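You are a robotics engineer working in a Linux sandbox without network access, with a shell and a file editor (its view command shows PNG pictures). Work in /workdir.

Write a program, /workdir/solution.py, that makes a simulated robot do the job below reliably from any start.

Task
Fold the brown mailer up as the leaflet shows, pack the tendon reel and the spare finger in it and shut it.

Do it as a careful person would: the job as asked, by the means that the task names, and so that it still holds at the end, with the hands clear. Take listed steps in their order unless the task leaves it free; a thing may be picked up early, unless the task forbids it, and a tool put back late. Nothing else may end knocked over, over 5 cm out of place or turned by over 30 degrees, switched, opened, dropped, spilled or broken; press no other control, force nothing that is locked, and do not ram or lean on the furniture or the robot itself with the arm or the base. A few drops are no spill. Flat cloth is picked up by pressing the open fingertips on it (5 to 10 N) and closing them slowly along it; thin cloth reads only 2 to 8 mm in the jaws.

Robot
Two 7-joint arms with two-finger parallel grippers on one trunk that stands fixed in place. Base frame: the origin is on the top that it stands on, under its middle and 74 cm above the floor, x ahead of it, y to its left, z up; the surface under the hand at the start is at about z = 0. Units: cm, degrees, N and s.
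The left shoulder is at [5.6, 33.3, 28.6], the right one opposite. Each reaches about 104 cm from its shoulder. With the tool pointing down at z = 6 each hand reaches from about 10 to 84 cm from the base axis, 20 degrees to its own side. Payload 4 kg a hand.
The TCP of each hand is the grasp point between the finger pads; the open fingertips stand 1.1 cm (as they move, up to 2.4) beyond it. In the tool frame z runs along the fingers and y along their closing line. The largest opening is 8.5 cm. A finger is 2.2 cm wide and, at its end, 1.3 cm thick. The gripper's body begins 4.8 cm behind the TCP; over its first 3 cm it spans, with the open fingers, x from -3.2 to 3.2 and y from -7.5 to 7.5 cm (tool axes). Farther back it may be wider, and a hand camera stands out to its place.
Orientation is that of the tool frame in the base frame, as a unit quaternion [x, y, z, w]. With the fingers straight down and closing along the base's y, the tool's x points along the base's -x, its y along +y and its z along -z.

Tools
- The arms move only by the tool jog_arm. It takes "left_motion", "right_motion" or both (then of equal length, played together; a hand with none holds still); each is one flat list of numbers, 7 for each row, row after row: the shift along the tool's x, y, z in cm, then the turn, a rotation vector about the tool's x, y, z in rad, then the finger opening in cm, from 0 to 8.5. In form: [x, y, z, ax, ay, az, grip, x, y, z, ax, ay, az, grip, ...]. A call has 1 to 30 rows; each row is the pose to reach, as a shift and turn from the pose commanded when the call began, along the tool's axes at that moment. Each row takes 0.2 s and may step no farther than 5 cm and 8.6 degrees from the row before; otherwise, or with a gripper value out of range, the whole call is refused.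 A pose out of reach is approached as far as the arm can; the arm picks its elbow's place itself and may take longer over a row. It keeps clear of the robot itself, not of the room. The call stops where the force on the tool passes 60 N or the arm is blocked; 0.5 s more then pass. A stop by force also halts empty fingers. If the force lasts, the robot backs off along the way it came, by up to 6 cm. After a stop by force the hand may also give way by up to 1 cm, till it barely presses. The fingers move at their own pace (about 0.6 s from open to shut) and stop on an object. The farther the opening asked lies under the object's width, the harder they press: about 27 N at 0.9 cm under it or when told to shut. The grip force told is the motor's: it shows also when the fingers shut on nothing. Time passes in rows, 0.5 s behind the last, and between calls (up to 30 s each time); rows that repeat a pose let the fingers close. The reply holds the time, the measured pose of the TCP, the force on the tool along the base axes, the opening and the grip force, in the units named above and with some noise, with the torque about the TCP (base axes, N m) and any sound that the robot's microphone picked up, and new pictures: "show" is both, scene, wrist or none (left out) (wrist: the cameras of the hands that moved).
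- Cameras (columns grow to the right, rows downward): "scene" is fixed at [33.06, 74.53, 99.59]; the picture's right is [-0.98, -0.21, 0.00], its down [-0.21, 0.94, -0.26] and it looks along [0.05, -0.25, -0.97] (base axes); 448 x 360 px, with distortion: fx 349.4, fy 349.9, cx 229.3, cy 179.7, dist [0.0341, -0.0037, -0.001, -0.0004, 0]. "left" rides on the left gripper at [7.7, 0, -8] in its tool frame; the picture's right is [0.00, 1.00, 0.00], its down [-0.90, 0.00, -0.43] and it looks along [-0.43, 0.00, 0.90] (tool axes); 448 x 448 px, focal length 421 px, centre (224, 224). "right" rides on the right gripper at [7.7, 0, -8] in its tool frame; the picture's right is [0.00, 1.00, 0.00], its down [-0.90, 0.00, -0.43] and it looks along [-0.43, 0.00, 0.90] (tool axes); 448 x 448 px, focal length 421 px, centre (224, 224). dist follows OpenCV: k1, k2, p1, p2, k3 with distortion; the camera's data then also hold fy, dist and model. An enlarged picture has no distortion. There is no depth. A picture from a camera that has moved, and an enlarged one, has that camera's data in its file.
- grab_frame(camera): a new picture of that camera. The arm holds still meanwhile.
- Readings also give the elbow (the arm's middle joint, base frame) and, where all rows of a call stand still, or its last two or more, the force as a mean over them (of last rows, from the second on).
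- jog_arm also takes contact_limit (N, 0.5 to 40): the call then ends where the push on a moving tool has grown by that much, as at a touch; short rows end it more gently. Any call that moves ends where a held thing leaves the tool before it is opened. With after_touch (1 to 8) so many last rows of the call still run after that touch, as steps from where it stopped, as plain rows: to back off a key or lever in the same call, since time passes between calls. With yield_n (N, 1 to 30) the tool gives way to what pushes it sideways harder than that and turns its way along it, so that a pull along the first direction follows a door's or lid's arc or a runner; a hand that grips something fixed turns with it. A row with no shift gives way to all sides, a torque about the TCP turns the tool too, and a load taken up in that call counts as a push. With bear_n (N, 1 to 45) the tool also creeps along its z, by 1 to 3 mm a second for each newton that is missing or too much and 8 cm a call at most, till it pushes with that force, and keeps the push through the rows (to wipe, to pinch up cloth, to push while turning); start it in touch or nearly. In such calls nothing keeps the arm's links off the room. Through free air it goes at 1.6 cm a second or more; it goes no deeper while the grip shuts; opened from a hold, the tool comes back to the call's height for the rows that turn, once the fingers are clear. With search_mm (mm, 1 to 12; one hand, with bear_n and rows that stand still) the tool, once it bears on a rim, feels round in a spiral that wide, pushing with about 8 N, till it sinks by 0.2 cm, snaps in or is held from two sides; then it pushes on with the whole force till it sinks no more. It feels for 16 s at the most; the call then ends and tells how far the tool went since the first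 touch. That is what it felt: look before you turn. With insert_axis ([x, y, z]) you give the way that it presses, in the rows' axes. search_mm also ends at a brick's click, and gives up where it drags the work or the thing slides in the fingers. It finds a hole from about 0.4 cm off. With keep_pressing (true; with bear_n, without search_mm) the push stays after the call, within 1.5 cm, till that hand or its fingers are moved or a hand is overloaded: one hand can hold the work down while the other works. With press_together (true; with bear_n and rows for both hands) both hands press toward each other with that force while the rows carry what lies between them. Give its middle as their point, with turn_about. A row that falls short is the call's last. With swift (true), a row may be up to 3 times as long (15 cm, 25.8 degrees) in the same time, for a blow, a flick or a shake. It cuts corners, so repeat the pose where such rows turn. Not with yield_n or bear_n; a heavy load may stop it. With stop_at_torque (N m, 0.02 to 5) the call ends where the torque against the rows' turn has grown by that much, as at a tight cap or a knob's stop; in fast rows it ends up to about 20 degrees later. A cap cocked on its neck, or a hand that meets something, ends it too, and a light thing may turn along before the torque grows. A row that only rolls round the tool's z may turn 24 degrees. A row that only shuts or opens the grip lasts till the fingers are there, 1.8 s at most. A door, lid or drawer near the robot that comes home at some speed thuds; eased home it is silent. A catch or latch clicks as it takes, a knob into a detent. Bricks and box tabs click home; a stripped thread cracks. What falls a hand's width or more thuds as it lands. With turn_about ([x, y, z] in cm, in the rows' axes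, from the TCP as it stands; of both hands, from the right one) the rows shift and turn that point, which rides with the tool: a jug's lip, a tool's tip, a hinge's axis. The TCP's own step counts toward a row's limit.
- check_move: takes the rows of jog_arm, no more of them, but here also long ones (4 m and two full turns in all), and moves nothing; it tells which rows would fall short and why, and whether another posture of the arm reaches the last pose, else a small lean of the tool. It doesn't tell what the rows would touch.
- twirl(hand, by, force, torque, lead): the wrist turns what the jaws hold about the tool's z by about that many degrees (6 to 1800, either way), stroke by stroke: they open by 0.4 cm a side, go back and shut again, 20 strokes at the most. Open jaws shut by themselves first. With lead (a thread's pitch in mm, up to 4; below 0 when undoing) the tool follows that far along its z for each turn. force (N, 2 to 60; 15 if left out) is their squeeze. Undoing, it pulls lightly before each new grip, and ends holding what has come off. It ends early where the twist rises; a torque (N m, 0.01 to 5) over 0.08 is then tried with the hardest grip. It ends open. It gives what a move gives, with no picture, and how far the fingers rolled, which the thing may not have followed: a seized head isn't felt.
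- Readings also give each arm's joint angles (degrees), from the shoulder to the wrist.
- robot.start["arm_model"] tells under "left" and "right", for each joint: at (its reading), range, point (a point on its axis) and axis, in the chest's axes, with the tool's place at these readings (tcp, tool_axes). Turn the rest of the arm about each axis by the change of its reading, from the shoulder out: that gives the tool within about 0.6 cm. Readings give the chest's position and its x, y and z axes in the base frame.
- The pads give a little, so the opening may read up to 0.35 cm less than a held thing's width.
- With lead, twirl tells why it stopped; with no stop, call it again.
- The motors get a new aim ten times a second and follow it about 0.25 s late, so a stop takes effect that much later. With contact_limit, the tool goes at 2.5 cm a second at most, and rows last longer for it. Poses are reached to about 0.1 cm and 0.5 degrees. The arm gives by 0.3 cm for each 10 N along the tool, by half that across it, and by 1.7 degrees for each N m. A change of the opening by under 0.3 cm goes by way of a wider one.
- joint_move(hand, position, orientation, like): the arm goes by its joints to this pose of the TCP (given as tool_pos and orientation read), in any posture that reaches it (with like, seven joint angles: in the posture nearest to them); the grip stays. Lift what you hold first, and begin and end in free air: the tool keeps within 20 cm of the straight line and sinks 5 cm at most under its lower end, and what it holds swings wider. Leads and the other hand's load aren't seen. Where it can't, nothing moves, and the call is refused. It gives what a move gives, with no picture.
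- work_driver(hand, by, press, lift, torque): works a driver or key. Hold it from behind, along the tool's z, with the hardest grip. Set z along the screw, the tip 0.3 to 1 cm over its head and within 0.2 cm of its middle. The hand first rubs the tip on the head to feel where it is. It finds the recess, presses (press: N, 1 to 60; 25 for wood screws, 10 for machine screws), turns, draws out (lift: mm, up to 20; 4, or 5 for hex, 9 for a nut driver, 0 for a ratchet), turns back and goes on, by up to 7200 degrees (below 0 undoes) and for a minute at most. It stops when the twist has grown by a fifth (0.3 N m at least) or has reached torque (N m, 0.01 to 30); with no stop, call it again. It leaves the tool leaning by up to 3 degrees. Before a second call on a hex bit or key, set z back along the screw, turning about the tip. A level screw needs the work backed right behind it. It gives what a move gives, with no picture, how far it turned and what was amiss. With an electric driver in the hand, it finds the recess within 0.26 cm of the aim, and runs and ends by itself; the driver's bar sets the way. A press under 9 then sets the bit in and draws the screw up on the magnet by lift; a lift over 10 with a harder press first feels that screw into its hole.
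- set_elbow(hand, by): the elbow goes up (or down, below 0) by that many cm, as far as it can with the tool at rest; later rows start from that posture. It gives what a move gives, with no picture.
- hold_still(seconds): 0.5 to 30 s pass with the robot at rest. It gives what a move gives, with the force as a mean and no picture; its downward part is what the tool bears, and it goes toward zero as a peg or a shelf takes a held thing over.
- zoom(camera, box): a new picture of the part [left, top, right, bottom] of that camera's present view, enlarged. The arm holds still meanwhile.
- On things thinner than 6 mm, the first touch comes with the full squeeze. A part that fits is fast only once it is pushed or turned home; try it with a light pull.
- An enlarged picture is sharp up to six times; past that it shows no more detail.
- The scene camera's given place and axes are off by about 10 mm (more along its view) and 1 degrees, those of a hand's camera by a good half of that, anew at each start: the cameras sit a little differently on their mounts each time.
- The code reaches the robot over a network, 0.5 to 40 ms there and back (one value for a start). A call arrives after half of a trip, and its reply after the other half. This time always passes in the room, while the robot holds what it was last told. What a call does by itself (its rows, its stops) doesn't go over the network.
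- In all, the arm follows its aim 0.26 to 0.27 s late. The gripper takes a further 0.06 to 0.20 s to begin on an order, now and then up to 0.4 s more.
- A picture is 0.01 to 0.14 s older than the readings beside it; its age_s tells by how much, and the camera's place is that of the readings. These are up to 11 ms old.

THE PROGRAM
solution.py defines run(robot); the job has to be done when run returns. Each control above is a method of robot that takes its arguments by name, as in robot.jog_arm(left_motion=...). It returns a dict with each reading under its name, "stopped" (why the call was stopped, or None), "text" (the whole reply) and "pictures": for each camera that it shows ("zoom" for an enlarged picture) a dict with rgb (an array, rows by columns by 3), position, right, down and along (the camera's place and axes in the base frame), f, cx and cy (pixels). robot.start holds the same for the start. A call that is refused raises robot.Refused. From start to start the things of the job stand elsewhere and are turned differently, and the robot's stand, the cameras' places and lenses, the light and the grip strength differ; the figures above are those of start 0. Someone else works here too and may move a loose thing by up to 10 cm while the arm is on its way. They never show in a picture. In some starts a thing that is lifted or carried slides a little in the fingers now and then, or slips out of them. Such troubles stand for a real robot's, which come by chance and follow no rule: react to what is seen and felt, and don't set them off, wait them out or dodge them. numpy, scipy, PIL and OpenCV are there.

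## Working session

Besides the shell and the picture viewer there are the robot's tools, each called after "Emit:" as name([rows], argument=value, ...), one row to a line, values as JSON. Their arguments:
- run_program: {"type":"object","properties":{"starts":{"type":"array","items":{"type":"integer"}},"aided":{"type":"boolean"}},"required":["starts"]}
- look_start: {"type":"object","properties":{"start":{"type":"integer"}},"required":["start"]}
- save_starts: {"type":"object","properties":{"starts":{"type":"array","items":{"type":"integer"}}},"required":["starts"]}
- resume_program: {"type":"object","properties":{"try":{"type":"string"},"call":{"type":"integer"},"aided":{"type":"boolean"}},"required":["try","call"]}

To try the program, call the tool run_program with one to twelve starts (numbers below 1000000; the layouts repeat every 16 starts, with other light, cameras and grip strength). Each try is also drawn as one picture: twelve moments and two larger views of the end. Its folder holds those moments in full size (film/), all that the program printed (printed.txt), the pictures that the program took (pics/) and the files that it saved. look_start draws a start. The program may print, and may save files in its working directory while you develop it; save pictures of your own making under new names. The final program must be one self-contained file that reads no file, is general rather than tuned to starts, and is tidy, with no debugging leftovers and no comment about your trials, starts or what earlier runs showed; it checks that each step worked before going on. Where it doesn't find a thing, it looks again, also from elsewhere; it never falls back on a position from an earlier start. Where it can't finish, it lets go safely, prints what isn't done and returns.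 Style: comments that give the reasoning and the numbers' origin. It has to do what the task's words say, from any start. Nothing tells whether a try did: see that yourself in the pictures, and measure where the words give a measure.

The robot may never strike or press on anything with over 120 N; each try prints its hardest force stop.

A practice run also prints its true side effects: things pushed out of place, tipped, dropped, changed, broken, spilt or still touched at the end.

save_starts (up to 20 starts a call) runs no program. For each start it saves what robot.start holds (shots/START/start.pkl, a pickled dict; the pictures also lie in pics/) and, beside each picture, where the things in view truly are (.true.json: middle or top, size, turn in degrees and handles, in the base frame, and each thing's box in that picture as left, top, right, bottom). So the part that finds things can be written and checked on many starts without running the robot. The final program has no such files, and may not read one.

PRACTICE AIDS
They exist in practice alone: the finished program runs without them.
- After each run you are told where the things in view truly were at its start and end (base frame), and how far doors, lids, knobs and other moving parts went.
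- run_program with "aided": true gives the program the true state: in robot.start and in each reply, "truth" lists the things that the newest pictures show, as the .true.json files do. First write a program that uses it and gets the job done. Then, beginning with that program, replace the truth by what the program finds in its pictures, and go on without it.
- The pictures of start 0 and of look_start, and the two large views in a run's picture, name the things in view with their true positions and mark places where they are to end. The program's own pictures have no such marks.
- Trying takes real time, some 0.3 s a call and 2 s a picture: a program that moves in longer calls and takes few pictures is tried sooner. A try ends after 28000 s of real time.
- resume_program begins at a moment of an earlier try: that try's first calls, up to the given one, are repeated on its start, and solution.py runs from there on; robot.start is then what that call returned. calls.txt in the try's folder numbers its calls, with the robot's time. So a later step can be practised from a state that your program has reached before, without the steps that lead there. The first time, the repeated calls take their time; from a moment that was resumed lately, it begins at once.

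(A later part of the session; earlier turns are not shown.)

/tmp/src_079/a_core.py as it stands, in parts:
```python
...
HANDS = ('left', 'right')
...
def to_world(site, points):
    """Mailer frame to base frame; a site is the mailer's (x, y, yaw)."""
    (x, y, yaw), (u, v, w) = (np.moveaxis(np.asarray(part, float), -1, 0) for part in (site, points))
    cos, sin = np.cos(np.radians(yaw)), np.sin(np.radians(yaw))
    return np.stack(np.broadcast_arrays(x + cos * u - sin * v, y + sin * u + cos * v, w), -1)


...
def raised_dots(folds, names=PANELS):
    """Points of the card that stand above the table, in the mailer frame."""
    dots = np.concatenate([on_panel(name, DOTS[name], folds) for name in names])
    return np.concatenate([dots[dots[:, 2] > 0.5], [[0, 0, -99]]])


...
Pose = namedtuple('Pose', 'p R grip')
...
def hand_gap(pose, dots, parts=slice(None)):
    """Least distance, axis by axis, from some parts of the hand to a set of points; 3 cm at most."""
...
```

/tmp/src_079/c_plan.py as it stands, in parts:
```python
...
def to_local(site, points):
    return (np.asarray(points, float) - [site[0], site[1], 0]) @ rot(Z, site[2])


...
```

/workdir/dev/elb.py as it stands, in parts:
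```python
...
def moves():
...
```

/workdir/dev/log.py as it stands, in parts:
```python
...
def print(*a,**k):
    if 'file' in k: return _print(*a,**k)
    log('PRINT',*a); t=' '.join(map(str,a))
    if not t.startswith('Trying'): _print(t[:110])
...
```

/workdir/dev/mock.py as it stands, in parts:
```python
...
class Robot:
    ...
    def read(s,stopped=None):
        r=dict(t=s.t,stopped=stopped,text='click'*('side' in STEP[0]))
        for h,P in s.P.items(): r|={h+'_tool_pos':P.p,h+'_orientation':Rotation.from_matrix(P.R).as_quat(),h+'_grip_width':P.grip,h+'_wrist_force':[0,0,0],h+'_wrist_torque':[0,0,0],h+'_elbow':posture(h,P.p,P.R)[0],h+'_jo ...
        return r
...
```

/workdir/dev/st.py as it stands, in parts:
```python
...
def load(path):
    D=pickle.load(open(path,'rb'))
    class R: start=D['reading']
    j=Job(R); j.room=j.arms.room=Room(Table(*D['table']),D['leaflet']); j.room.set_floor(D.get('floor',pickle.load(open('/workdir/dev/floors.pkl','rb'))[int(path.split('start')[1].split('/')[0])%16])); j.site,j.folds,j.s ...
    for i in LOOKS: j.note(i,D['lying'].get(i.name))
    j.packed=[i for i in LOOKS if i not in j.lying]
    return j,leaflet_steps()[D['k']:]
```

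```bash
cd /workdir; cat dev/log.py; cat dev/st.py; cat dev/rec.py; cat mocks; cat dev/mock.py | head -150; ls runs | tail -20
```

```text
# ======================= development logging (works aided and unaided) =======================
import pickle,os,time,sys,traceback,base64
np.set_printoptions(precision=2,suppress=True,linewidth=200)
TRUTH={}; NCALL=[-1]; REC=[]; T0=time.time(); JOB=[None]; TAG=['survey']; LOGF=open('log.txt','w')
CHEAT=globals().get('CHEAT',False); STATE=globals().get('STATE'); SAVE=globals().get('SAVE',True)
def log(*a): print(f'{JOB[0].arms.reading["t"]:4.0f}s c{NCALL[0]}',*a,file=LOGF,flush=True)
def note_truth(r):
    for t in r.get('truth') or []:
        if t['name']!='lid': TRUTH[t['name'].replace('brown mailer ','')]=t
def wrapm(cls,name):
    def deco(f):
        old=getattr(cls,name); setattr(cls,name,lambda self,*a,**k:f(old,self,*a,**k))
    return deco
@wrapm(Arms,'call')
def _(old,self,control,**k):
    NCALL[0]+=1; b4=self.reading; r=old(self,control,**k); note_truth(r)
    if 'left_tool_pos' in r:
        K=[f'{h}_{w}' for h in HANDS for w in('tool_pos','orientation','joint angles','elbow')]
        if 'left_joint angles' in r: pickle.dump((NCALL[0],control,k,{h:tuple(p) for h,p in self.aim.items()},{q:b4[q] for q in K},{q:r[q] for q in K},r['stopped']),open('moves.pkl','ab'))
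        for h in HANDS:
            g=JOB[0].room.gap(np.array(r[f'{h}_elbow'],float)[None],JOB[0].room.furniture)[0]
            if g<8 and f'{h}_motion' in k: log(f'   elbow {h} {g:.1f} from furniture, {norm(posture(h,*self.pose(h)[:2])[0]-r[f"{h}_elbow"]):.1f} off')
    if len(r['text'])>9 and ('click' in r['text'] or 'thud' in r['text']): log('   heard',[l[:60] for l in r['text'].split('\n') if 'click' in l or 'thud' in l])
    if r.get('stopped') and 'as much as was asked' not in r['stopped']: log('   stop:',r['stopped'][:110])
    for ln in r['text'].split('\n'):
        if control=='jog_arm' and ('out of reach' in ln or 'sound' in ln.lower()): log('   ~',ln[:130])
    return r
SHORT=lambda n:''.join(w[0] for w in n.split()) if n not in('lid','left lid wing','right lid wing') else {'lid':'lid','left lid wing':'lwing','right lid wing':'rwing'}[n]
def tfolds(): return {k:t['now'] for k,t in TRUTH.items() if k in PANELS and 'now' in t}
def tsite(n): t=TRUTH[n]; return np.array([*t['centre'][:2],t['yaw']],float)
def serr(site,n='brown mailer'):
    if n not in TRUTH: return np.zeros(3)
    t=tsite(n); return np.r_[to_local(t,site*[1,1,0])[:2],wrap(site[2]-t[2])].round(1)+0.
@wrapm(Looking,'view')
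def _(old,self,hand):
    v=old(self,hand)
    if SAVE and TAG[0]!='survey':
        REC.append(dict(tag=TAG[0],call=NCALL[0],hand=hand,p=v.p,R=v.R,f=v.f,centre=v.centre,balls=v.balls,png=cv2.imencode('.png',v.rgb)[1],
                    error=v.lens.error.copy(),wood=v.lens.wood,site=self.site.copy(),seen=dict(self.seen),truth={k:(t.get('now'),t.get('centre'),t.get('yaw')) for k,t in TRUTH.items()}))
        pickle.dump(REC[-1],open('rec.pkl','ab')); REC.clear()
    return v
@wrapm(Looking,'survey')
def _(old,self):
    JOB[0]=self; note_truth(self.arms.robot.start); old(self)
    log('survey',self.site,serr(self.site),self.room.table,self.room.leaflet,[(s,serr(s,i.name)) for i,s in self.lying.items()],[l.error for l in self.lenses.values()]); TAG[0]='x'
FITS=[]
_rc=read_card
def read_card(*a): FITS.append(_rc(*a)); return FITS[-1]
NF=[0]
@wrapm(Looking,'find_card')
def _(old,self,step=None):
    names=family(step.goal) if step else ()
    NF[0]+=1; was,TAG[0]=TAG[0],('find',NF[0],step and step.title); FITS.clear(); before=self.site; fail=None
    try: old(self,step)
    except Trouble as t: fail=t
    TAG[0]=was; T=tfolds(); e=serr(self.site)
    log(f'  find{NF[0]}','prior',serr(before),'err',e,' '.join(f'{f.share:.2f}/{f.doubt:.2f}' for f in FITS),' '.join(f'{SHORT(k)}={v:.0f}'+(f'({T[k]:.0f})' if k in T else '') for k,v in self.seen.items() if k in names or k=='back wall' or abs(v-T.get(k,v))>6 or (not T and names)),fail or '')
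    if CHEAT:
        if fail or norm(e*[1,1,.2])>.45: log('  CHEAT site'); self.site=tsite('brown mailer')
        self.seen={k:T.get(k,v) or .1 for k,v in self.seen.items()}
    elif fail: raise fail
_fc=fit_card
def fit_card(*a,**k): LASTFIT[:]=LASTFIT[-1:]+[_fc(*a,**k)]; return LASTFIT[-1]
LASTFIT=[]
@wrapm(Looking,'card_has_moved')
def _(old,self,*a):
    NF[0]+=1; was,TAG[0]=TAG[0],('glance',NF[0],()); r=old(self,*a); TAG[0]=was; f,g=LASTFIT[-2:]
    log(f'  glance{NF[0]}','prior',serr(self.site),'fit',serr(f.site),f'{f.share:.2f}/{f.doubt:.2f} free {g.share:.2f}','ALARM' if r else '')
    return norm(serr(self.site)*[1,1,.2])>.6 if CHEAT else r
_fi=find_item
def find_item(views,item,*a):
    r=_fi(views,item,*a)
    if TAG[0]!='survey': log('  item',item.name,r[0],f'{r[1]:.2f}',serr(r[0],item.name))
    return r
@wrapm(Holding,'slide')
def _(old,self,sl,c): log('  slide',sl.cost[c].round(),sl.start,sl.sites[c]); old(self,sl,c)
@wrapm(Holding,'take_hold')
def _(old,self,hand,hold,force):
    old(self,hand,hold,force); H=hold.pose; log('  hold',hand,hold.kind,(H.p+H.R[:,2]*2).round(1),f'lean {lean_of(H.R):.0f} g {self.arms.pose(hand).grip:.2f}')
@wrapm(Bending,'start_flap')
def _(old,self,*a):
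    r=old(self,*a)
    if r is None: log('  flap slipped')
    return r
@wrapm(Bending,'bend')
def _(old,self,step,plan):
    R=plan.stroke[2].R; log('  bend',plan.worker,f'm {plan.margin:.1f}','axis',-R[:,2].round(1),'cam',R[:,0].round(1),'tip',(plan.stroke[2].p+R[:,2]*2.4).round(1)); old(self,step,plan)
@wrapm(Packing,'set_down')
def _(old,self,pose):
    h=self.carried[1]; t=self.arms.touch
    def tt(*a,**k):
        b=self.arms.force(h); r=t(*a,**k); log('  touch',r,'z',self.arms.pose(h).p[2].round(2),'of',(pose.p[2]-OVER_FLOOR).round(2),b,self.arms.force(h)); return r
    self.arms.touch=tt
    try: old(self,pose)
    finally: del self.arms.touch
@wrapm(Packing,'set_aside')
def _(old,self,item,swept): log('  set aside',item.name); old(self,item,swept); log('  now at',self.lying[item],norm((swept-self.lying[item])[:,:2]).min().round(1))
@wrapm(Job,'attempt')
def _(old,self,steps):
    try: return old(self,steps)
    except Trouble as t: log('  TROUBLE',t); raise
@wrapm(Job,'worked')
def _(old,self,step,clicked):
    r=old(self,step,clicked)
    if step.kind=='pack' and step.subject.name in TRUTH: t=TRUTH[step.subject.name]; log('  in box',to_local(tsite('brown mailer'),t['centre']),wrap(t['yaw']-tsite('brown mailer')[2]))
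    if not r: log('  NOT DONE')
    return r
@wrapm(Job,'do')
def _(old,self,steps,*a):
    if a: log('== square'); return old(self,steps,*a)
    k=17-len(steps); h=self.held and (self.held[0],[i for i,x in enumerate(HOLDS) if x is self.held[1]][0])
    pickle.dump(dict(k=k,call=NCALL[0],site=self.site,folds=self.folds,seen=self.seen,held=h,anchor=self.anchor and (tuple(self.anchor[0]),self.anchor[1]),aim={h:tuple(p) for h,p in self.arms.aim.items()},
        table=tuple(self.room.table),leaflet=self.room.leaflet,floor=self.room.floor,lying={i.name:s for i,s in self.lying.items()},lens={h:(l.error,l.wood) for h,l in self.lenses.items()},pressing=self.arms.pressing,truth=TRUTH,
        reading={k:v for k,v in self.arms.reading.items() if k not in('pictures','truth','text','arm_model')}),open(f'state{k}.pkl','wb'))
    log(f'== {k} {steps[0].title} [{time.time()-T0:.0f}s]',self.site.round(1))
    if k>=globals().get('LAST',99): raise Trouble('dev stop')
    old(self,steps)
ARM_MODEL={'left': {'at': [-21.21, 26.53, 20.82, 86.28, -9.77, 68.96, -136.46], 'range': [[-175.0, 175.0], [-126.0, 126.0], [-175.0, 175.0], [2.0, 145.0], [-175.0, 175.0], [-117.0, 117.0], [-175.0, 175.0]], 'point': [[6.0, 33.0, -12.83], [5.81, 33.5, 0.0], [14.34, 37.49, 18.83], [23.5, 40.41, 37.55], [38.01, 53.33, 29.97], [45.19, 60.13, 26.17], [45.2, 60.13, 9.43]], 'axis': [[0.0, 0.0, -1.0], [-0.3618, 0.9323, 0.0], [0.4164, 0.1616, 0.8947], [-0.6346, 0.7563, 0.1588], [0.6767, 0.6431, -0.3586], [-0.6888, 0.725, 0.0004], [0.0001, 0.0006, -1.0]], 'slides': [False, False, False, False, False, False, False], 'tcp': [45.21, 60.14, -4.78], 'tool_axes': [[-1.0, 0.0002, -0.0001], [0.0002, 1.0, 0.0006], [0.0001, 0.0006, -1.0]]}, 'right': {'at': [49.74, 24.94, -0.73, 71.02, 0.36, 84.02, 129.58], 'range': [[-175.0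, 175.0], [-126.0, 126.0], [-175.0, 175.0], [2.0, 145.0], [-175.0, 175.0], [-117.0, 117.0], [-175.0, 175.0]], 'point': [[6.0, -33.0, -12.83], [6.41, -33.35, 0.0], [12.63, -26.99, 19.08], [17.87, -19.82, 38.16], [30.58, -3.43, 36.0], [37.28, 4.71, 34.9], [37.28, 4.71, 18.16]], 'axis': [[0.0, 0.0, 1.0], [-0.7632, 0.6462, 0.0], [-0.2724, -0.3217, -0.9068], [-0.7705, 0.6374, 0.0054], [-0.6335, -0.7668, 0.1037], [-0.771, 0.6369, -0.001], [-0.0011, 0.0002, 1.0]], 'slides': [False, False, False, False, False, False, False], 'tcp': [37.3, 4.71, 3.95], 'tool_axes': [[-1.0, -0.0004, -0.0011], [-0.0004, 1.0, -0.0002], [0.0011, -0.0002, -1.0]]}}
if STATE:
    D={}; _ls=leaflet_steps
    def leaflet_steps(): return _ls()[D['k']:]
    @wrapm(Arms,'__init__')
    def _(old,self,robot,room):
        D.update(pickle.loads(base64.b64decode(STATE[min(STATE,key=lambda t:abs(t-robot.start.get('t',0)))]))); print('t',robot.start.get('t'),list(STATE),file=LOGF)
        if 'left_tool_pos' not in robot.start: robot.start.update(D['reading'])
        robot.start.setdefault('arm_model',ARM_MODEL); old(self,robot,room)
    def _resume(j):
        JOB[0]=j; TAG[0]='x'; TRUTH.update(D['truth']); NCALL[0]=D['call']; j.room=j.arms.room=Room(Table(*D['table']),D['leaflet']); j.room.set_floor(D['floor']); j.site,j.folds,j.seen=D['site'],D['folds'],D['seen']
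        for i in LOOKS: j.note(i,D['lying'].get(i.name))
        j.packed=[i for i in LOOKS if i not in j.lying]
        j.held=D['held'] and (D['held'][0],HOLDS[D['held'][1]]); j.anchor=D['anchor'] and (Pose(*D['anchor'][0]),D['anchor'][1]); j.arms.pressing=D['pressing']
        j.arms.aim={h:Pose(*p) for h,p in D['aim'].items()}
        for h,l in j.lenses.items(): l.error,l.wood=D['lens'][h]
    Looking.survey=_resume
_run=run
_print=print
def print(*a,**k):
    if 'file' in k: return _print(*a,**k)
    log('PRINT',*a); t=' '.join(map(str,a))
    if not t.startswith('Trying'): _print(t[:110])
def run(robot):
    import ctypes,glob,cProfile
    cv2.setNumThreads(1)
    for f in glob.glob(os.path.dirname(np.__file__)+'/../numpy.libs/*openblas*'): ctypes.CDLL(f).scipy_openblas_set_num_threads64_(1)
    P=cProfile.Profile() if globals().get('PROF') else None
    try:
        P.runcall(_run,robot) if P else _run(robot)
        P and P.dump_stats('run.prof')
    except Exception: traceback.print_exc(file=LOGF); LOGF.flush(); print('CRASH',traceback.format_exc()[-300:])
    log('end',f'[{time.time()-T0:.0f}s, cpu {time.process_time():.0f}]',' '.join(f'{SHORT(k)}={v:.0f}' for k,v in tfolds().items()))
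# load a state file into a Job without a robot:  j,steps=load('runs/074_start43/state12.pkl')
import sys,glob,pickle,time
for f in sorted(glob.glob('/workdir/src/[a-g]_*.py')): exec(compile(open(f).read(),f,'exec'))
np.set_printoptions(precision=1,suppress=True,linewidth=200)
def load(path):
    D=pickle.load(open(path,'rb'))
    class R: start=D['reading']
    j=Job(R); j.room=j.arms.room=Room(Table(*D['table']),D['leaflet']); j.room.set_floor(D.get('floor',pickle.load(open('/workdir/dev/floors.pkl','rb'))[int(path.split('start')[1].split('/')[0])%16])); j.site,j.folds,j.seen=D['site'],D['folds'],D['seen']
    for i in LOOKS: j.note(i,D['lying'].get(i.name))
    j.packed=[i for i in LOOKS if i not in j.lying]
    return j,leaflet_steps()[D['k']:]
import pickle,sys,cv2,numpy as np
def load(f):
    out=[]
    with open(f,'rb') as h:
        while True:
            try: out.append(pickle.load(h))
            except EOFError: return out
if __name__=='__main__':
    # python dev/rec.py run n [n ...] : sheet of the pictures of these finds
    R=load(sys.argv[1]+'/rec.pkl'); ims=[]
    for n in sys.argv[2:]:
        for r in R:
            if r['tag']!='x' and r['tag'][1]==int(n):
                im=cv2.imdecode(r['png'],1)[...,::-1].copy(); cv2.putText(im,f"{r['tag'][0]}{n} {r['hand']}",(4,16),0,.55,(0,255,255),2); ims.append(im)
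    ims+=[ims[0]*0]*(-len(ims)%min(3,len(ims))); c=min(3,len(ims))
    cv2.imwrite('v/a.png',np.vstack([np.hstack(ims[k:k+c]) for k in range(0,len(ims),c)]))
#!/bin/sh
# ./mocks S... : two at a time
export OMP_NUM_THREADS=1 OPENBLAS_NUM_THREADS=1
printf '%s\n' "$@" | xargs -P2 -I{} sh -c 'timeout 540 python dev/mock.py {} 2>&1 | tail -3 | cut -c1-150; grep -c TROUBLE /tmp/mock/{}/log.txt'
import sys,glob,os,pickle,time
os.makedirs('/tmp/mock',exist_ok=True); S=int(sys.argv[1]); os.makedirs(f'/tmp/mock/{S}',exist_ok=True); os.chdir(f'/tmp/mock/{S}')
for f in sorted(glob.glob('/workdir/src/[a-g]_*.py'))+['/workdir/dev/tables.py']: exec(compile(open(f).read(),f,'exec'))
rng=np.random.default_rng(S); L={k:np.array(v,float) for k,v in LAY[S%16].items()}; L.setdefault('leaflet',np.array(LEAF.get(S%16,(0,0,0)),float))
STEP=['']; FLOORS=pickle.load(open('/workdir/dev/floors.pkl','rb'))
class Robot:
    class Refused(Exception): pass
    def __init__(s):
        st=pickle.load(open(f'/workdir/shots/{S%16}/start.pkl','rb')); s.t=0
        s.P={h:Pose(np.array(st[h+'_tool_pos'])+[0,0,15],Rotation.from_quat(st[h+'_orientation']).as_matrix(),8.5) for h in HANDS}; s.start=s.read()
    def read(s,stopped=None):
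        r=dict(t=s.t,stopped=stopped,text='click'*('side' in STEP[0]))
        for h,P in s.P.items(): r|={h+'_tool_pos':P.p,h+'_orientation':Rotation.from_matrix(P.R).as_quat(),h+'_grip_width':P.grip,h+'_wrist_force':[0,0,0],h+'_wrist_torque':[0,0,0],h+'_elbow':posture(h,P.p,P.R)[0],h+'_joint angles':[0]*7}
        return r
    def hold_still(s,seconds): return s.read()
    def jog_arm(s,**k):
        h=[h for h in HANDS if h+'_motion' in k][0]; rows=np.reshape(k[h+'_motion'],(-1,7)); P=JOB[0].arms.aim[h]; r=rows[-1]; s.t+=.5+.2*len(rows); stop=None; d=P.R@r[:3]
        assert len(rows)<=30 and 0<=rows[:,6].min() and rows[:,6].max()<=8.5
        if k.get('contact_limit',9)<3: d=d*.55; stop='touch as much as was asked'
        if 'bear_n' in k: w=P.R@k['insert_axis']; d=d-w*k['bear_n']*(.015+.015*(w@P.R[:,2])**2)
        g={3.8:5,.6:1.8}.get(round(r[6],3),max(r[6],.23))
        s.P[h]=Pose(P.p+d,P.R@Rotation.from_rotvec(r[3:6]).as_matrix(),g); return s.read(stop)
def view(self,hand): return hand_camera(self.arms.pose(hand),COLUMNS)
Looking.view=view
def survey(j):
    j.room=j.arms.room=Room(table_of(S),L['leaflet']); j.room.set_floor(FLOORS[S%16]); j.site=L['brown mailer']+(S>15)*rng.normal(size=3)*[2,2,3]
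    for i in LOOKS: j.note(i,L[i.name]+(S>15)*rng.normal(size=3)*[2,2,20])
    c=[]
    for h in HANDS*3: c+=j.look_at_card(c,[h])
    print('calibration views',len(c),file=LOGF)
    for i in LOOKS: j.locate(i)
Looking.survey=survey
def read_card(v,site,folds,names=None): return Fit(site+(S>15)*rng.normal(size=3)*[.3,.3,1],folds,1.*bool(v),.1)
def fit_card(v,site,folds,reach=0): return Fit(site,folds,1.,.1)
def find_item(v,item,table,near): return np.array([*near[:2],near[2] if table else 0]),1.
Arms.elbows=lambda s,h,rows:posture(h,*stacked(rows)[:2])[0]
Arms.raise_elbow=lambda *a:None
Holding.even_out=lambda *a:None
Bending.start_flap=lambda self,h,lift,b:b.p-rot(Z,self.site[2])@lift.out*1.3
SAVE=False
exec(compile(open('/workdir/dev/log.py').read(),'log.py','exec'))
@wrapm(Looking,'look_at')
def _(old,self,*a,**k):
    t=time.time(); NT[0]=0; r=old(self,*a,**k)
    if not r or NT[0]>1 or time.time()-t>3: log('   look',a[1],len(r),'tries',NT[0],f'{time.time()-t:.1f}s')
    return r
NT=[0]
@wrapm(Job,'attempt')
def _(old,self,steps):
    STEP[0]=steps[0].title; return old(self,steps)
@wrapm(Flying,'try_flights')
def _(old,self,f):
    NT[0]+=1; return old(self,f)
if len(sys.argv)>2:
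    D=pickle.load(open(sys.argv[2],'rb')); _ls2=leaflet_steps; leaflet_steps=lambda:_ls2()[D['k']:]
    def _res(j):
        JOB[0]=j; TAG[0]='x'; j.room=j.arms.room=Room(Table(*D['table']),D['leaflet']); j.room.set_floor(D.get('floor',FLOORS[S%16])); j.site,j.folds,j.seen=D['site'],D['folds'],D['seen']
        for i in LOOKS: j.note(i,D['lying'].get(i.name))
        j.packed=[i for i in LOOKS if i not in j.lying]
        j.held=D['held'] and (D['held'][0],HOLDS[D['held'][1]]); j.anchor=D['anchor'] and (Pose(*D['anchor'][0]),D['anchor'][1])
        j.arms.aim={h:Pose(*p) for h,p in D['aim'].items()}; j.arms.robot.P=dict(j.arms.aim); j.arms.reading=j.arms.robot.read()
    Looking.survey=_res
_ar=air_route; NA=[0]
def air_route(room,hand,start,goal,other,dots,load,*a):
    t=time.time(); r=_ar(room,hand,start,goal,other,dots,load,*a)
    if r is None:
        NA[0]+=1; log(f'      no route {NA[0]}',hand,polar(hand,start).round(),polar(hand,goal).round(),len(load),f'{time.time()-t:.1f}s')
        pickle.dump((tuple(room.table),room.leaflet,{i.name:s for i,s in JOB[0].lying.items()},hand,tuple(start),tuple(goal),other,dots,load),open(f'route{NA[0]}.pkl','wb'))
    return r
run(Robot()); _print(S,'  ',f'{time.time()-T0:.0f}s cpu, sim {JOB[0].arms.reading["t"]:.0f}s, calls {NCALL[0]}')
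077_start55
077_start57
078_start21
078_start34
078_start37
078_start47
078_start53
078_start57
079_start60
079_start61
079_start62
079_start63
079_start64
079_start65
079_start66
079_start69
079_start70
079_start72
079_start73
079_start74
```

```bash
cd /workdir; cut -c1-210 runs/079_start61/log.txt | head -70; echo; ./lg runs/079_start72 3 200 | head -80
```

```text
  63s c44 survey [ 12.55  10.93 -80.13] [ 0.   0.1 -0.1] Table(yaw=-90.0, low=array([-46.,  -6.]), high=array([56.5, 63.5])) [ 49.47   5.17 -93.  ] [(array([ 33.08,  35.06, -44.38]), array([0. , 0.1, 0.6])), (a
  63s c44 == 0 raise the front wall [126s] [ 12.5  10.9 -80.1]
  82s c50   glance1 prior [ 0.   0.1 -0.1] fit [ 0.  -0.1 -0.7] 0.97/0.12 free 0.97 
  88s c53   hold left base [3.1 3.6 0.7] lean 35 g 6.66
  88s c53   bend right m 0.4 axis [-0. -0.  1.] cam [ 0. -1.  0.] tip [ -5.5 -12.2   0. ]
 102s c61   flap slipped
 129s c74    stop: stopped in row 5 (left hand): the held thing left the tool; the commanded pose is now the measured one
 145s c83   find2 prior [ 0.1 -0.2  3. ] err [-0.1  0.   0.3] 1.00/0.05 fw=9(9) 
 145s c83   NOT DONE
 145s c83 PRINT Trying again to raise the front wall: it did not stay.
 154s c87   glance3 prior [-0.1  0.   0.3] fit [-0.2  0.   1. ] 0.94/0.17 free 0.94 
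 159s c90   hold left base [-3.4  3.6  0.7] lean 35 g 6.62
 159s c90   bend right m 0.5 axis [-0.   0.2  1. ] cam [ 0.  -1.   0.2] tip [ -5.5 -12.2   0.2]
 173s c98   flap slipped
 186s c106   flap slipped
 199s c114   flap slipped
 212s c122   flap slipped
 212s c122   TROUBLE the edge slipped off the finger
 218s c126    stop: stopped in row 3 (left hand): the held thing left the tool; the commanded pose is now the measured one
 232s c134   find4 prior [-0.2  0.   0.2] err [-0.2  0.   0.2] 0.98/0.05 fw=11(10) 
 232s c134   NOT DONE
 232s c134 PRINT Trying again to raise the front wall: the edge slipped off the finger.
 240s c138   glance5 prior [-0.2  0.   0.2] fit [ 0.  -0.1  0.4] 0.89/0.19 free 0.89 
 246s c141   hold left base [-3.4  3.6  0.7] lean 35 g 6.63
 246s c141   bend right m 0.5 axis [-0. -0.  1.] cam [ 0. -1.  0.] tip [ -5.5 -12.2   0. ]
 265s c152    stop: stopped in row 8 (left hand): the force on the tool passed its limit at 60 N (the readings are from after the 
 265s c152   TROUBLE stopped in row 8 (left hand): the force on the tool passed its limit at 60 N (the readings are from after the stop); the commanded pose is now the measured one
 291s c169   find6 prior [-0.2 -0.4  1. ] err [-0.1 -0.2  0.3] 0.99/0.05 fw=10(11) 
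 291s c169   NOT DONE
 291s c169 PRINT Trying again to raise the front wall: stopped in row 8 (left hand): the force on the tool passed its limit at 60 N (the readings are from after the stop); the commanded pose is now the measured
 302s c175   glance7 prior [-0.1 -0.2  0.3] fit [-0.2  0.   1. ] 0.92/0.17 free 0.92 
 308s c178   hold left base [-3.4  3.6  0.7] lean 35 g 6.54
 308s c178   bend right m 1.1 axis [-0.   0.2  1. ] cam [ 0.  -1.   0.2] tip [ -5.5 -12.2   0.2]
 321s c186   flap slipped
 334s c194   flap slipped
 348s c202   flap slipped
 361s c210   flap slipped
 361s c210   TROUBLE the edge slipped off the finger
 366s c213    stop: stopped in row 6 (left hand): the held thing left the tool; the commanded pose is now the measured one
 381s c222   find8 prior [-0.1 -0.1  0.6] err [-0.2 -0.1  0.3] 0.98/0.05 fw=11(11) 
 381s c222   NOT DONE
 381s c222 PRINT Trying again to raise the front wall: the edge slipped off the finger.
 392s c227   glance9 prior [-0.2 -0.1  0.3] fit [-0.1 -0.1 -0.3] 0.98/0.28 free 0.96 
 397s c230   hold left base [-3.1  3.6  0.7] lean 35 g 6.51
 397s c230   bend right m 0.3 axis [0.2 0.2 1. ] cam [ 0.  -1.   0.2] tip [ -6.2 -12.2   0.4]
 410s c238   flap slipped
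 424s c246   flap slipped
 437s c254   flap slipped
 450s c262   flap slipped
 450s c262   TROUBLE the edge slipped off the finger
 455s c265    stop: stopped in row 5 (left hand): the held thing left the tool; the commanded pose is now the measured one
 470s c274   find10 prior [-0.1 -0.2  0.1] err [-0.2 -0.1  0.2] 0.99/0.05 fw=11(11) 
 470s c274   NOT DONE
 470s c274 PRINT Trying again to raise the front wall: the edge slipped off the finger.
 478s c278   glance11 prior [-0.2 -0.1  0.2] fit [ 0.  -0.1 -0.1] 0.97/0.19 free 0.97 
 484s c281   hold left base [-3.4  3.6  0.7] lean 35 g 6.64
 484s c281   bend right m 1.2 axis [-0. -0.  1.] cam [ 0. -1.  0.] tip [ -5.5 -12.2   0. ]
 503s c292    stop: stopped in row 8 (left hand): the force on the tool passed its limit at 60 N (the readings are from after the 
 503s c292   TROUBLE stopped in row 8 (left hand): the force on the tool passed its limit at 60 N (the readings are from after the stop); the commanded pose is now the measured one
 504s c293    stop: stopped in row 1 (left hand): the held thing left the tool; the commanded pose is now the measured one
 511s c297    stop: stopped in row 6 (left hand): the held thing left the tool; the commanded pose is now the measured one
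 531s c309   find12 prior [-0.2 -0.1  1. ] err [-0.1 -0.1  0. ] 0.95/0.06 fw=53(12) 
 531s c309   NOT DONE
 531s c309 PRINT Trying again to raise the front wall: stopped in row 8 (left hand): the force on the tool passed its limit at 60 N (the readings are from after the stop); the commanded pose is now the measured
 548s c312    ~ left hand out of reach, approached as far as the arm can: row 27 (row 27: the arm would meet the other arm; short by 0.4 cm and 1.
 560s c318   glance13 prior [-0.1 -0.1  0. ] fit [0.1 0.2 1.2] 0.92/0.42 free 0.93 
 568s c323   hold right base [-3.4  3.6  0.7] lean 35 g 6.65
 568s c323   bend left m 0.1 axis [ 0.2 -0.   1. ] cam [ 0. -1. -0.] tip [ -6.6 -12.    6.4]
 579s c326    stop: stopped in row 4 (right hand): the held thing left the tool; the commanded pose is now the measured one
 604s c336   find14 prior [-0.5 -0.1  0.1] err [-0.1  0.1  0. ] 0.99/0.05 fw=10(12) 

 306s c156 == 3 fold in the left back ear [658s] [21.9 43.6 -98.5]
 332s c159 item spare finger [42.7 65.43 176.17] 1.00 [0.2 -0.1 0.2]
 334s c161 item tendon reel [47.2 50.95 0. ] 0.96 [0.1 -0.2 120. ]
 334s c161 slide 45.0 [21.85 43.59 -98.45] [24.85 40.59 121.55]
 340s c165 glance9 prior [0. 0. 0.5] fit [0. -0.3 0.4] 0.99/0.30 free 1.00 
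 346s c167 hold left pinch [-2.7 -5.1 3.3] lean 30 g 0.25
 366s c176 find10 prior [0.1 -0.1 0.4] err [0.1 0.3 0.6] 0.99/0.05 bw=95(92) 
 377s c182 glance11 prior [0.1 0.3 0.6] fit [0.2 0.2 0.8] 0.97/0.15 free 0.98 
 382s c184 hold left pinch [2.7 -5.1 3.3] lean 30 g 0.22
 382s c184 bend right m 1.1 axis [-0.8 0.1 0.6] cam [-0.6 0. -0.8] tip [-10.2 9.4 3.7]
 398s c191 find12 prior [0. 0. -0.3] err [-0.1 0.1 -0.4] 0.97/0.05 bw=93(93) lbe=92(92) 
 398s c191 == 4 fold in the left front ear [836s] [24.7 40.3 -238.4]
 401s c192 bend right m 1.9 axis [-0.3 0. 1. ] cam [0.5 -0.9 0.2] tip [-12.9 -6.6 3. ]
 418s c198 find13 prior [0.1 0. -0.2] err [-0.1 0.1 -0.2] 0.97/0.05 bw=94(92) lfe=81(82) 
 418s c198 == 5 fold in the right back ear [893s] [24.7 40.2 -238.2]
 434s c206 glance14 prior [-0.1 0.1 -0.2] fit [0.2 0.3 -0.1] 0.99/0.08 free 0.97 
 440s c208 hold right pinch [-2.7 -5.1 3.3] lean 30 g 0.26
 440s c208 bend left m 2.5 axis [0.8 0.1 0.6] cam [0.6 0. -0.8] tip [10.2 9.4 3.7]
 459s c216 find15 prior [0.1 -0.1 -0.3] err [0.1 0. -0.1] 0.97/0.06 bw=92(92) lbe=94(53) rbe=91(90) 
 459s c216 == 6 fold in the right front ear [986s] [24.5 40.4 -238.1]
 466s c218 bend left m 1.3 axis [0. -0.3 1. ] cam [1. 0. -0.] tip [12.6 -6.4 2.7]
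 482s c225 find16 prior [0.1 -0.1 -0.3] err [0. 0.1 0. ] 0.96/0.05 bw=93(92) lbe=93(53) rfe=66(73) 
 488s c226 bend left m 1.2 axis [0. -0.3 1. ] cam [0.9 -0.5 -0.1] tip [12.7 -6.6 2.7]
 509s c235 find17 prior [0.1 -0.1 -0.3] err [0. 0.2 -0.3] 0.95/0.05 bw=94(92) lbe=93(53) rfe=79(80) 
 509s c235 == 7 raise the right side [1150s] [24.4 40.2 -238.3]
 516s c237 bend left m 1.9 axis [0.3 -0.2 0.9] cam [-0.1 -1. -0.2] tip [17.5 -1.2 -0.6]
 541s c248 find18 prior [0. 0. -0.3] err [0.1 0.1 0.1] 0.98/0.05 bw=92(91) lbe=94(53) row=42(39) rwt=16(24) riw=9(5) 
 541s c248 == 8 roll in and lock the right side [1271s] [24.4 40.3 -237.9]
 546s c249 bend left m 1.2 axis [-0. -0.2 1. ] cam [0. -1. -0.2] tip [18.4 -0.1 8. ]
 557s c252 heard ['heard: click']
 565s c257 find19 prior [0.1 -0.1 -0.3] err [0.2 0. -0.2] 0.98/0.05 bw=92(91) lbe=95(53) row=90(90) rwt=90(87) riw=90(92) 
 565s c257 == 9 raise the left side [1358s] [24.5 40.3 -238.2]
 580s c263 glance20 prior [0.1 0.2 0.8] fit [-0.2 0.1 0. ] 0.79/0.04 free 0.81 
 587s c265 hold left pinch [2.7 -5.1 3.3] lean 30 g 0.25
 587s c265 bend right m 2.0 axis [-0.3 -0. 1. ] cam [0. -1. 0.] tip [-17.4 2.4 -0.8]
 615s c277 find21 prior [0.4 0. -0.2] err [0.2 0.1 0. ] 0.86/0.06 bw=83(82) lbe=92(74) rwt=90(54) riw=90(79) low=37(35) lwt=20(34) liw=13(0) 
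 615s c277 == 10 roll in and lock the left side [1540s] [24.4 40. -238. ]
 620s c278 bend right m 1.1 axis [-0. -0. 1.] cam [0. -1. 0.] tip [-18.4 1.2 7.7]
 654s c289 find22 prior [0.3 0. -0.1] err [-0.2 0.1 -0.4] 0.87/0.05 bw=89(89) rwt=90(51) riw=90(82) low=90(90) lwt=90(71) liw=90(107) 
 664s c293 glance23 prior [-1.1 0.6 -1.4] fit [-0.8 0.3 -1.3] 0.50/0.07 free 0.75 ALARM
 677s c302 find24 prior [-1.1 0.7 -0.4] err [-0.2 0.2 0.4] 0.74/0.05 0.68/0.05 0.75/0.05 0.76/0.04 0.73/0.04 0.76/0.04 bw=90(89) lfe=90(82) rfe=90(80) row=90(51) rwt=90(49) riw=90(60) low=90(47) lwt=9
 682s c303 bend left m 3.0 axis [-0. -0.3 1. ] cam [1. 0. 0.] tip [-8.4 0.5 6.5]
 702s c312 find25 prior [-0.2 0.4 0.4] err [-0.2 0.2 0.2] 0.85/0.04 bw=90(89) rfe=90(80) row=90(50) rwt=90(49) riw=90(60) low=47(48) lwt=89(42) liw=15(64) 
 713s c317 glance26 prior [-0.2 0.2 0.2] fit [-0.3 0.2 0.1] 0.75/0.05 free 0.72 
 719s c319 hold left pinch [2.7 -5.1 3.3] lean 30 g 0.22
 719s c319 bend right m 1.2 axis [-0.5 0.2 0.8] cam [-0.1 -1. 0.2] tip [-9. -1.3 5.1]
 755s c330 find27 prior [-0.4 -0.1 0.3] err [-0.2 0.1 0.5] 0.96/0.07 bw=92(90) row=90(48) rwt=90(50) riw=90(60) low=48(49) lwt=91(46) liw=16(65) 
 761s c331 bend right m 1.2 axis [-0.5 0.2 0.8] cam [-0.1 -1. 0.2] tip [-8.9 -0.1 5.1]
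 781s c335 heard ['heard: click']
 793s c342 find28 prior [-0.4 0. 0.1] err [-0.1 0. 0.6] 0.94/0.05 bw=91(91) row=90(48) rwt=90(50) riw=90(60) low=90(90) lwt=90(83) liw=90(96) 
 793s c342 == 11 pack the tendon reel [2057s] [24.5 40.8 122.6]
 805s c346 item tendon reel [47.25 50.95 0. ] 0.97 [0. -0.2 120. ]
 814s c352 glance29 prior [-0.1 0. 0.6] fit [0.4 0.2 0.5] 0.89/0.06 free 0.88 
 821s c354 touch True z 2.91 of 2.62 [0. -0.5 -0.4] [0.2 -0.7 -0.3]
 827s c359 item tendon reel [22.66 40.64 0. ] 0.96 [0.2 -0.1 99. ]
 827s c359 in box [0.82 1.49 1.1 ] 139.0
 827s c359 == 12 pack the spare finger [2117s] [24.5 40.8 122.6]
 833s c361 item spare finger [43.25 65.13 176.51] 0.90 [-0.4 0.1 0.5]
 850s c368 glance30 prior [-0.1 0. 0.6] fit [0.2 -0.2 0.9] 0.90/0.08 free 0.90 
 856s c370 touch True z 4.7 of 3.35 [-1.1 -0.4 -1.3] [0. 0.4 0.9]
 862s c375 item spare finger [26.29 42.17 -57.51] 0.87 [-0.6 0.1 -0.5]
 862s c375 in box [-0.47 -2.07 1.2 ] -179.0
 862s c375 == 13 bend the left lid wing [2173s] [24.5 40.8 122.6]
 862s c375 slide 24.0 [24.55 40.76 122.56] [39.55 55.76 172.56]
 899s c379 glance31 prior [-0.1 0. 0.6] fit [0. 0.1 0.3] 0.69/0.07 free 0.70 
 906s c381 hold left pinch [2.7 -5.1 3.3] lean 30 g 0.24
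 924s c391 find32 prior [-0.3 0. -0.5] err [0.2 0.2 -0.4] 0.79/0.05 0.67/0.06 0.84/0.04 bw=93(91) row=90(46) rwt=90(46) riw=90(55) lwt=90(83) liw=90(96) 
 936s c396 glance33 prior [0.2 0.2 -0.4] fit [0.1 0.1 -0.4] 0.87/0.05 free 0.86 
 942s c398 hold right lid [-2.5 12.5 12.4] lean 48 g 0.27
 942s c398 bend left m 1.7 axis [-0.6 0.1 0.8] cam [-0.4 -0.9 -0.1] tip [-12.5 10.9 7.5]
 970s c410 find34 prior [0.2 0.2 -0.5] err [0.2 0.1 -0.2] 0.85/0.04 bw=93(91) row=90(46) rwt=90(46) riw=90(55) lwt=90(83) liw=90(96) lwing=98(97) 
 970s c410 == 14 bend the right lid wing [2370s] [39. 55.7 172.8]
 976s c414 glance35 prior [0.2 0.1 -0.2] fit [0. 0.6 -0.9] 0.89/0.07 free 0.84 
 983s c416 hold right lid [-2.5 12.5 12.4] lean 48 g 0.23
 983s c416 bend left m 1.4 axis [0.4 -0.4 0.8] cam [0.5 -0.7 -0.6] tip [13.7 11.4 7.9]
1009s c427 find36 prior [0.3 0.2 -0.2] err [0.2 0.2 -0.2] 0.85/0.04 bw=92(90) row=90(51) rwt=90(45) riw=90(54) lwt=90(83) liw=90(96) rwing=97(96) 
1009s c427 == 15 bend the tuck flap [2438s] [39. 55.6 172.8]
1017s c431 glance37 prior [0.2 0.2 -0.2] fit [0.1 -0.3 -0.5] 0.91/0.08 free 0.85 
1017s c431 bend left m 2.7 axis [-0. 0.7 0.7] cam [-1. 0. -0.] tip [-2.5 14.9 14.5]
1040s c439 find38 prior [-0.1 0. -0.2] err [0.2 0. 0.7] 0.89/0.04 bw=91(89) row=90(50) rwt=90(45) riw=90(54) lwt=90(83) liw=90(96) tf=50(50) 
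```

```bash
cd /workdir; head -1 runs/079_start62/log.txt | cut -c1-400; ./lg runs/079_start62 11 200 | head -60; for s in 60 69; do tail -5 runs/079_start$s/log.txt | cut -c1-200; done
```

```text
 112s c76 survey [ 19.1  -20.96  98.96] [ 0.  -0.1  0. ] Table(yaw=90.0, low=array([-61.5, -31.5]), high=array([60., 38.])) [-23.03 -28.93  95.47] [(array([  20.08,  -55.83, -100.67]), array([0.2, 0.3, 0.3])), (array([ 27.77, -43.73,   0.  ]), array([  0. ,   0.2, -81. ]))] [array([ 0.27,  0.39, -0.23, -0.01,  0.58,  0.04]), array([-0.52, -0.02,  1.29,  0.11,  0.39, -0.  ])]
 889s c379 == 11 pack the tendon reel [1992s] [21.3 11. 352.3]
 895s c381 slide 4.0 [21.25 11. 352.35] [21.25 14. 362.35]
 912s c384 glance31 prior [0. -0.1 0.3] fit [0.2 0. -0.3] 0.90/0.07 free 0.94 
 918s c386 hold right pinch [5.5 -5.1 3.4] lean 0 g 0.24
 932s c394 find32 prior [-0.2 0. 0.1] err [-0.1 0. 0. ] 0.93/0.04 bw=87(86) 
 942s c398 item tendon reel [28.02 -43.77 0. ] 0.97 [0. 0. -81.]
 961s c405 glance33 prior [-0.1 0. 0. ] fit [0.2 -0.1 -0.1] 0.91/0.06 free 0.89 
 968s c407 touch True z 2.76 of 2.62 [-0.8 -0.2 -0.1] [0.3 -1. 0.8]
 974s c412 item tendon reel [22.68 15.86 0. ] 0.94 [0.2 0. -83. ]
 974s c412 in box [1.16 1.56 1.1 ] 81.0
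 974s c412 == 12 pack the spare finger [2131s] [21.4 14.1 362. ]
 982s c415 item spare finger [19.94 -55.81 -100.96] 1.00 [0.2 0.2 0. ]
 983s c416 stop: stopped in row 3 (right hand): the force on the tool passed its limit at 60 N (the readings are from after the
 984s c417 TROUBLE a finger came down on the spare finger
 996s c424 find34 prior [-0.2 0. 0. ] err [0. 0.1 0.1] 0.95/0.04 bw=86(86) 
 998s c426 item spare finger [19.92 -55.88 -101.09] 1.00 [0.3 0.2 -0.1]
 998s c426 in box [-4.23 -69.59 1. ] -103.0
1001s c428 item spare finger [19.94 -55.86 -101.06] 1.00 [0.2 0.2 -0.1]
1002s c429 stop: stopped in row 3 (right hand): the force on the tool passed its limit at 60 N (the readings are from after the
1003s c430 TROUBLE a finger came down on the spare finger
1014s c437 find35 prior [0. 0.1 0.1] err [0. 0.1 0.1] 0.96/0.04 bw=86(86) 
1017s c439 item spare finger [19.94 -55.9 -101.01] 1.00 [0.3 0.2 0. ]
1017s c439 in box [-4.23 -69.59 1. ] -103.0
1020s c441 item spare finger [19.93 -55.82 -100.96] 1.00 [0.2 0.2 0. ]
1022s c443 stop: stopped in row 1 (right hand): the force on the tool passed its limit at 66 N (the readings are from after the
1022s c443 TROUBLE a finger came down on the spare finger
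1033s c450 find36 prior [0. 0.1 0.1] err [0. 0.1 0.2] 0.95/0.04 bw=86(86) 
1036s c452 item spare finger [19.92 -55.89 -100.96] 1.00 [0.3 0.2 0. ]
1036s c452 in box [-4.23 -69.59 1. ] -103.0
1060s c453 slide 8.0 [21.56 14.15 362.16] [15.56 11.15 712.16]
1096s c457 glance37 prior [0. 0.1 0.2] fit [-0.1 -0.3 0.2] 0.95/0.04 free 0.95 
1102s c459 hold right pinch [5.5 -5.1 3.4] lean 0 g 0.25
1116s c467 find38 prior [-0.1 0. -0.1] err [0.1 0.1 -0.2] 0.91/0.04 bw=88(86) 
1130s c475 item spare finger [19.94 -55.83 -100.91] 1.00 [0.2 0.2 0.1]
1132s c476 stop: stopped in row 3 (right hand): the force on the tool passed its limit at 66 N (the readings are from after the
1133s c477 TROUBLE a finger came down on the spare finger
1146s c484 find39 prior [0.1 0.1 -0.2] err [0. 0.1 -0.2] 0.94/0.04 bw=87(86) 
1148s c486 item spare finger [19.93 -55.89 -101.08] 1.00 [0.3 0.2 -0.1]
1148s c486 in box [13.36 -65.58 1. ] -93.0
1151s c488 item spare finger [19.95 -55.81 -100.99] 1.00 [0.2 0.2 0. ]
1152s c489 stop: stopped in row 3 (right hand): the force on the tool passed its limit at 66 N (the readings are from after the
1153s c490 TROUBLE a finger came down on the spare finger
1168s c498 find40 prior [0. 0.1 -0.2] err [0. 0.2 -0.2] 0.95/0.04 bw=87(86) 
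1170s c500 item spare finger [19.95 -55.85 -100.87] 1.00 [0.2 0.2 0.1]
1170s c500 in box [13.36 -65.58 1. ] -93.0
1172s c502 item spare finger [19.94 -55.84 -100.93] 1.00 [0.2 0.2 0.1]
1174s c503 stop: stopped in row 3 (right hand): the force on the tool passed its limit at 66 N (the readings are from after the
1175s c504 TROUBLE a finger came down on the spare finger
1186s c511 find41 prior [0. 0.2 -0.2] err [0. 0.2 -0.3] 0.94/0.04 bw=87(86) 
1188s c513 item spare finger [19.91 -55.9 -101.07] 1.00 [0.3 0.2 -0.1]
1188s c513 in box [13.36 -65.58 1. ] -93.0
1231s c515 slide 8.0 [15.73 11.37 351.73] [15.73 5.37 371.73]
1256s c519 glance42 prior [0. 0.2 -0.3] fit [0.1 -0.1 -1.2] 0.95/0.04 free 0.95 
1262s c521 hold right pinch [5.5 -5.1 3.4] lean 0 g 0.26
1276s c529 find43 prior [-0.1 0. -0.2] err [0. -0.1 0.1] 0.91/0.04 bw=86(86) 
1284s c532 item spare finger [19.92 -55.85 -101.15] 1.00 [0.2 0.2 -0.1]
1286s c534 stop: stopped in row 1 (right hand): the force on the tool passed its limit at 70 N (the readings are from after the
1286s c534 TROUBLE a finger came down on the spare finger
1297s c541 find44 prior [0. -0.1 0.1] err [0. 0. 0.1] 0.94/0.04 bw=86(86) 
1299s c543 item spare finger [19.92 -55.88 -101.12] 1.00 [0.3 0.2 -0.1]
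 581s c248 == 5 fold in the right back ear [1363s] [ 24.3  48.6 -63.7]
 595s c252   item tendon reel [47.89 35.97  0.  ] 0.94 [   0.     0.2 -133. ]
 595s c252   slide 6.0 [ 24.25  48.56 -63.66] [ 18.25  48.56 -63.66]
 604s c255   glance15 prior [ 0.1 -0.2 -0.7] fit [ 0.   0.1 -0.2] 0.98/0.14 free 0.98 
 611s c257   hold left pinch [-2.7 -5.1  3.3] lean 30 g 0.23
 394s c188   item spare finger [  35.76   58.17 -154.01] 0.95 [0.  0.1 0. ]
 397s c190   item tendon reel [47.25 46.05  0.  ] 0.96 [  -0.2    0.2 -112. ]
 397s c190   slide 39.0 [34.18 21.74 32.19] [ 22.18  48.74 292.19]
 404s c193   glance11 prior [-0.1  0.1  0.2] fit [0.  0.1 0.5] 0.97/0.22 free 0.89 
 410s c195   hold left pinch [ 2.6 -5.1  3.4] lean 15 g 0.24
```

```bash
cd /workdir; cat > /tmp/a72.py <<'E'
exec(open('/workdir/dev/st.py').read())
sys.path.insert(0,'/workdir/dev'); import rec
j,steps=load('runs/079_start72/state5.pkl')
M=rec.load('runs/079_start72/moves.pkl')
R=rec.load('runs/079_start72/rec.pkl')
for r in R:
    if 190<r['call']<220: print(r['call'],r['tag'],r['hand'],r['truth'].get('left back ear',[None])[0],r['truth'].get('back wall',[None])[0],r['truth'].get('left front ear',[None])[0])
dots=to_world(j.site,raised_dots(j.seen,['left back ear']))
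for n,c,k,aim,b4,af,st in M:
    if 191<n<217:
        for h in HANDS:
            if h+'_motion' in k:
                P=Pose(*aim[h]); rows=np.reshape(k[h+'_motion'],(-1,7))
                g=[hand_gap(Pose(P.p+P.R@r[:3],P.R@Rotation.from_rotvec(r[3:6]).as_matrix(),r[6]),dots) for r in rows]
                print(n,h,len(rows),np.round(g,1),to_local(j.site,af[h+'_tool_pos']),st)
        if c!='jog_arm': print(n,c,k)
E
python /tmp/a72.py
```

```text
191 ('find', 12, 'fold in the left back ear') right 92.2 92.6 -0.8
196 ('find', 13, 'fold in the left front ear') right 92.2 92.5 82.0
198 ('find', 13, 'fold in the left front ear') right 92.2 92.5 82.0
205 ('glance', 14, ()) left 92.2 92.6 81.9
206 ('glance', 14, ()) right 92.2 92.6 81.9
213 ('find', 15, 'fold in the right back ear') left 52.8 91.0 81.8
216 ('find', 15, 'fold in the right back ear') left 52.8 92.4 81.8
192 right 10 [3. 3. 3. 3. 3. 3. 3. 3. 3. 3.] [-17.5  -8.1   6.3] None
193 right 1 [3.] [-13.6  -7.9   5.4] None
194 right 30 [3.  3.  3.  3.  3.  3.  3.  2.6 2.2 1.6 1.1 0.5 0.4 0.7 1.1 1.7 2.  2.3 2.3 2.3 2.3 2.3 2.1 1.3 0.7 0.5 0.8 1.4 2.3 3. ] [-12.6  -1.8  10.6] None
195 right 14 [3. 3. 3. 3. 3. 3. 3. 3. 3. 3. 3. 3. 3. 3.] [-22.9   4.6  29.4] None
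197 right 15 [3. 3. 3. 3. 3. 3. 3. 3. 3. 3. 3. 3. 3. 3. 3.] [-7.4  2.8 36.1] None
199 left 5 [3. 3. 3. 3. 3.] [ 3.7 -6.1  4.9] None
200 left 4 [3. 3. 3. 3.] [ 7.2 -6.  11. ] None
201 left 16 [3. 3. 3. 3. 3. 3. 3. 3. 3. 3. 3. 3. 3. 3. 3. 3.] [14.2 12.8  5.8] None
202 set_elbow {'hand': 'left', 'by': 10}
203 right 26 [3. 3. 3. 3. 3. 3. 3. 3. 3. 3. 3. 3. 3. 3. 3. 3. 3. 3. 3. 3. 3. 3. 3. 3. 3. 3.] [-7.2 -5.7 12.4] None
204 right 1 [3.] [-7.2 -6.2 11.1] None
207 right 2 [2.8 2.3] [-3.6 -6.1  5.1] None
208 right 6 [2.3 2.3 2.3 2.3 2.3 2.3] [-3.5 -5.1  5.2] None
209 left 1 [3.] [11.4 10.8  4.9] None
210 left 30 [3. 3. 3. 3. 3. 3. 3. 3. 3. 3. 3. 3. 3. 3. 3. 3. 3. 3. 3. 3. 3. 3. 3. 3. 3. 3. 3. 3. 3. 3.] [8.  1.6 5.6] None
211 left 6 [3. 3. 3. 3. 3. 3.] [13.4  0.7  9.9] None
212 left 8 [3. 3. 3. 3. 3. 3. 3. 3.] [17.1 -0.  33.4] None
214 left 17 [3. 3. 3. 3. 3. 3. 3. 3. 3. 3. 3. 3. 3. 3. 3. 3. 3.] [-1.3  0.2 35.2] None
215 set_elbow {'hand': 'left', 'by': 10}
```

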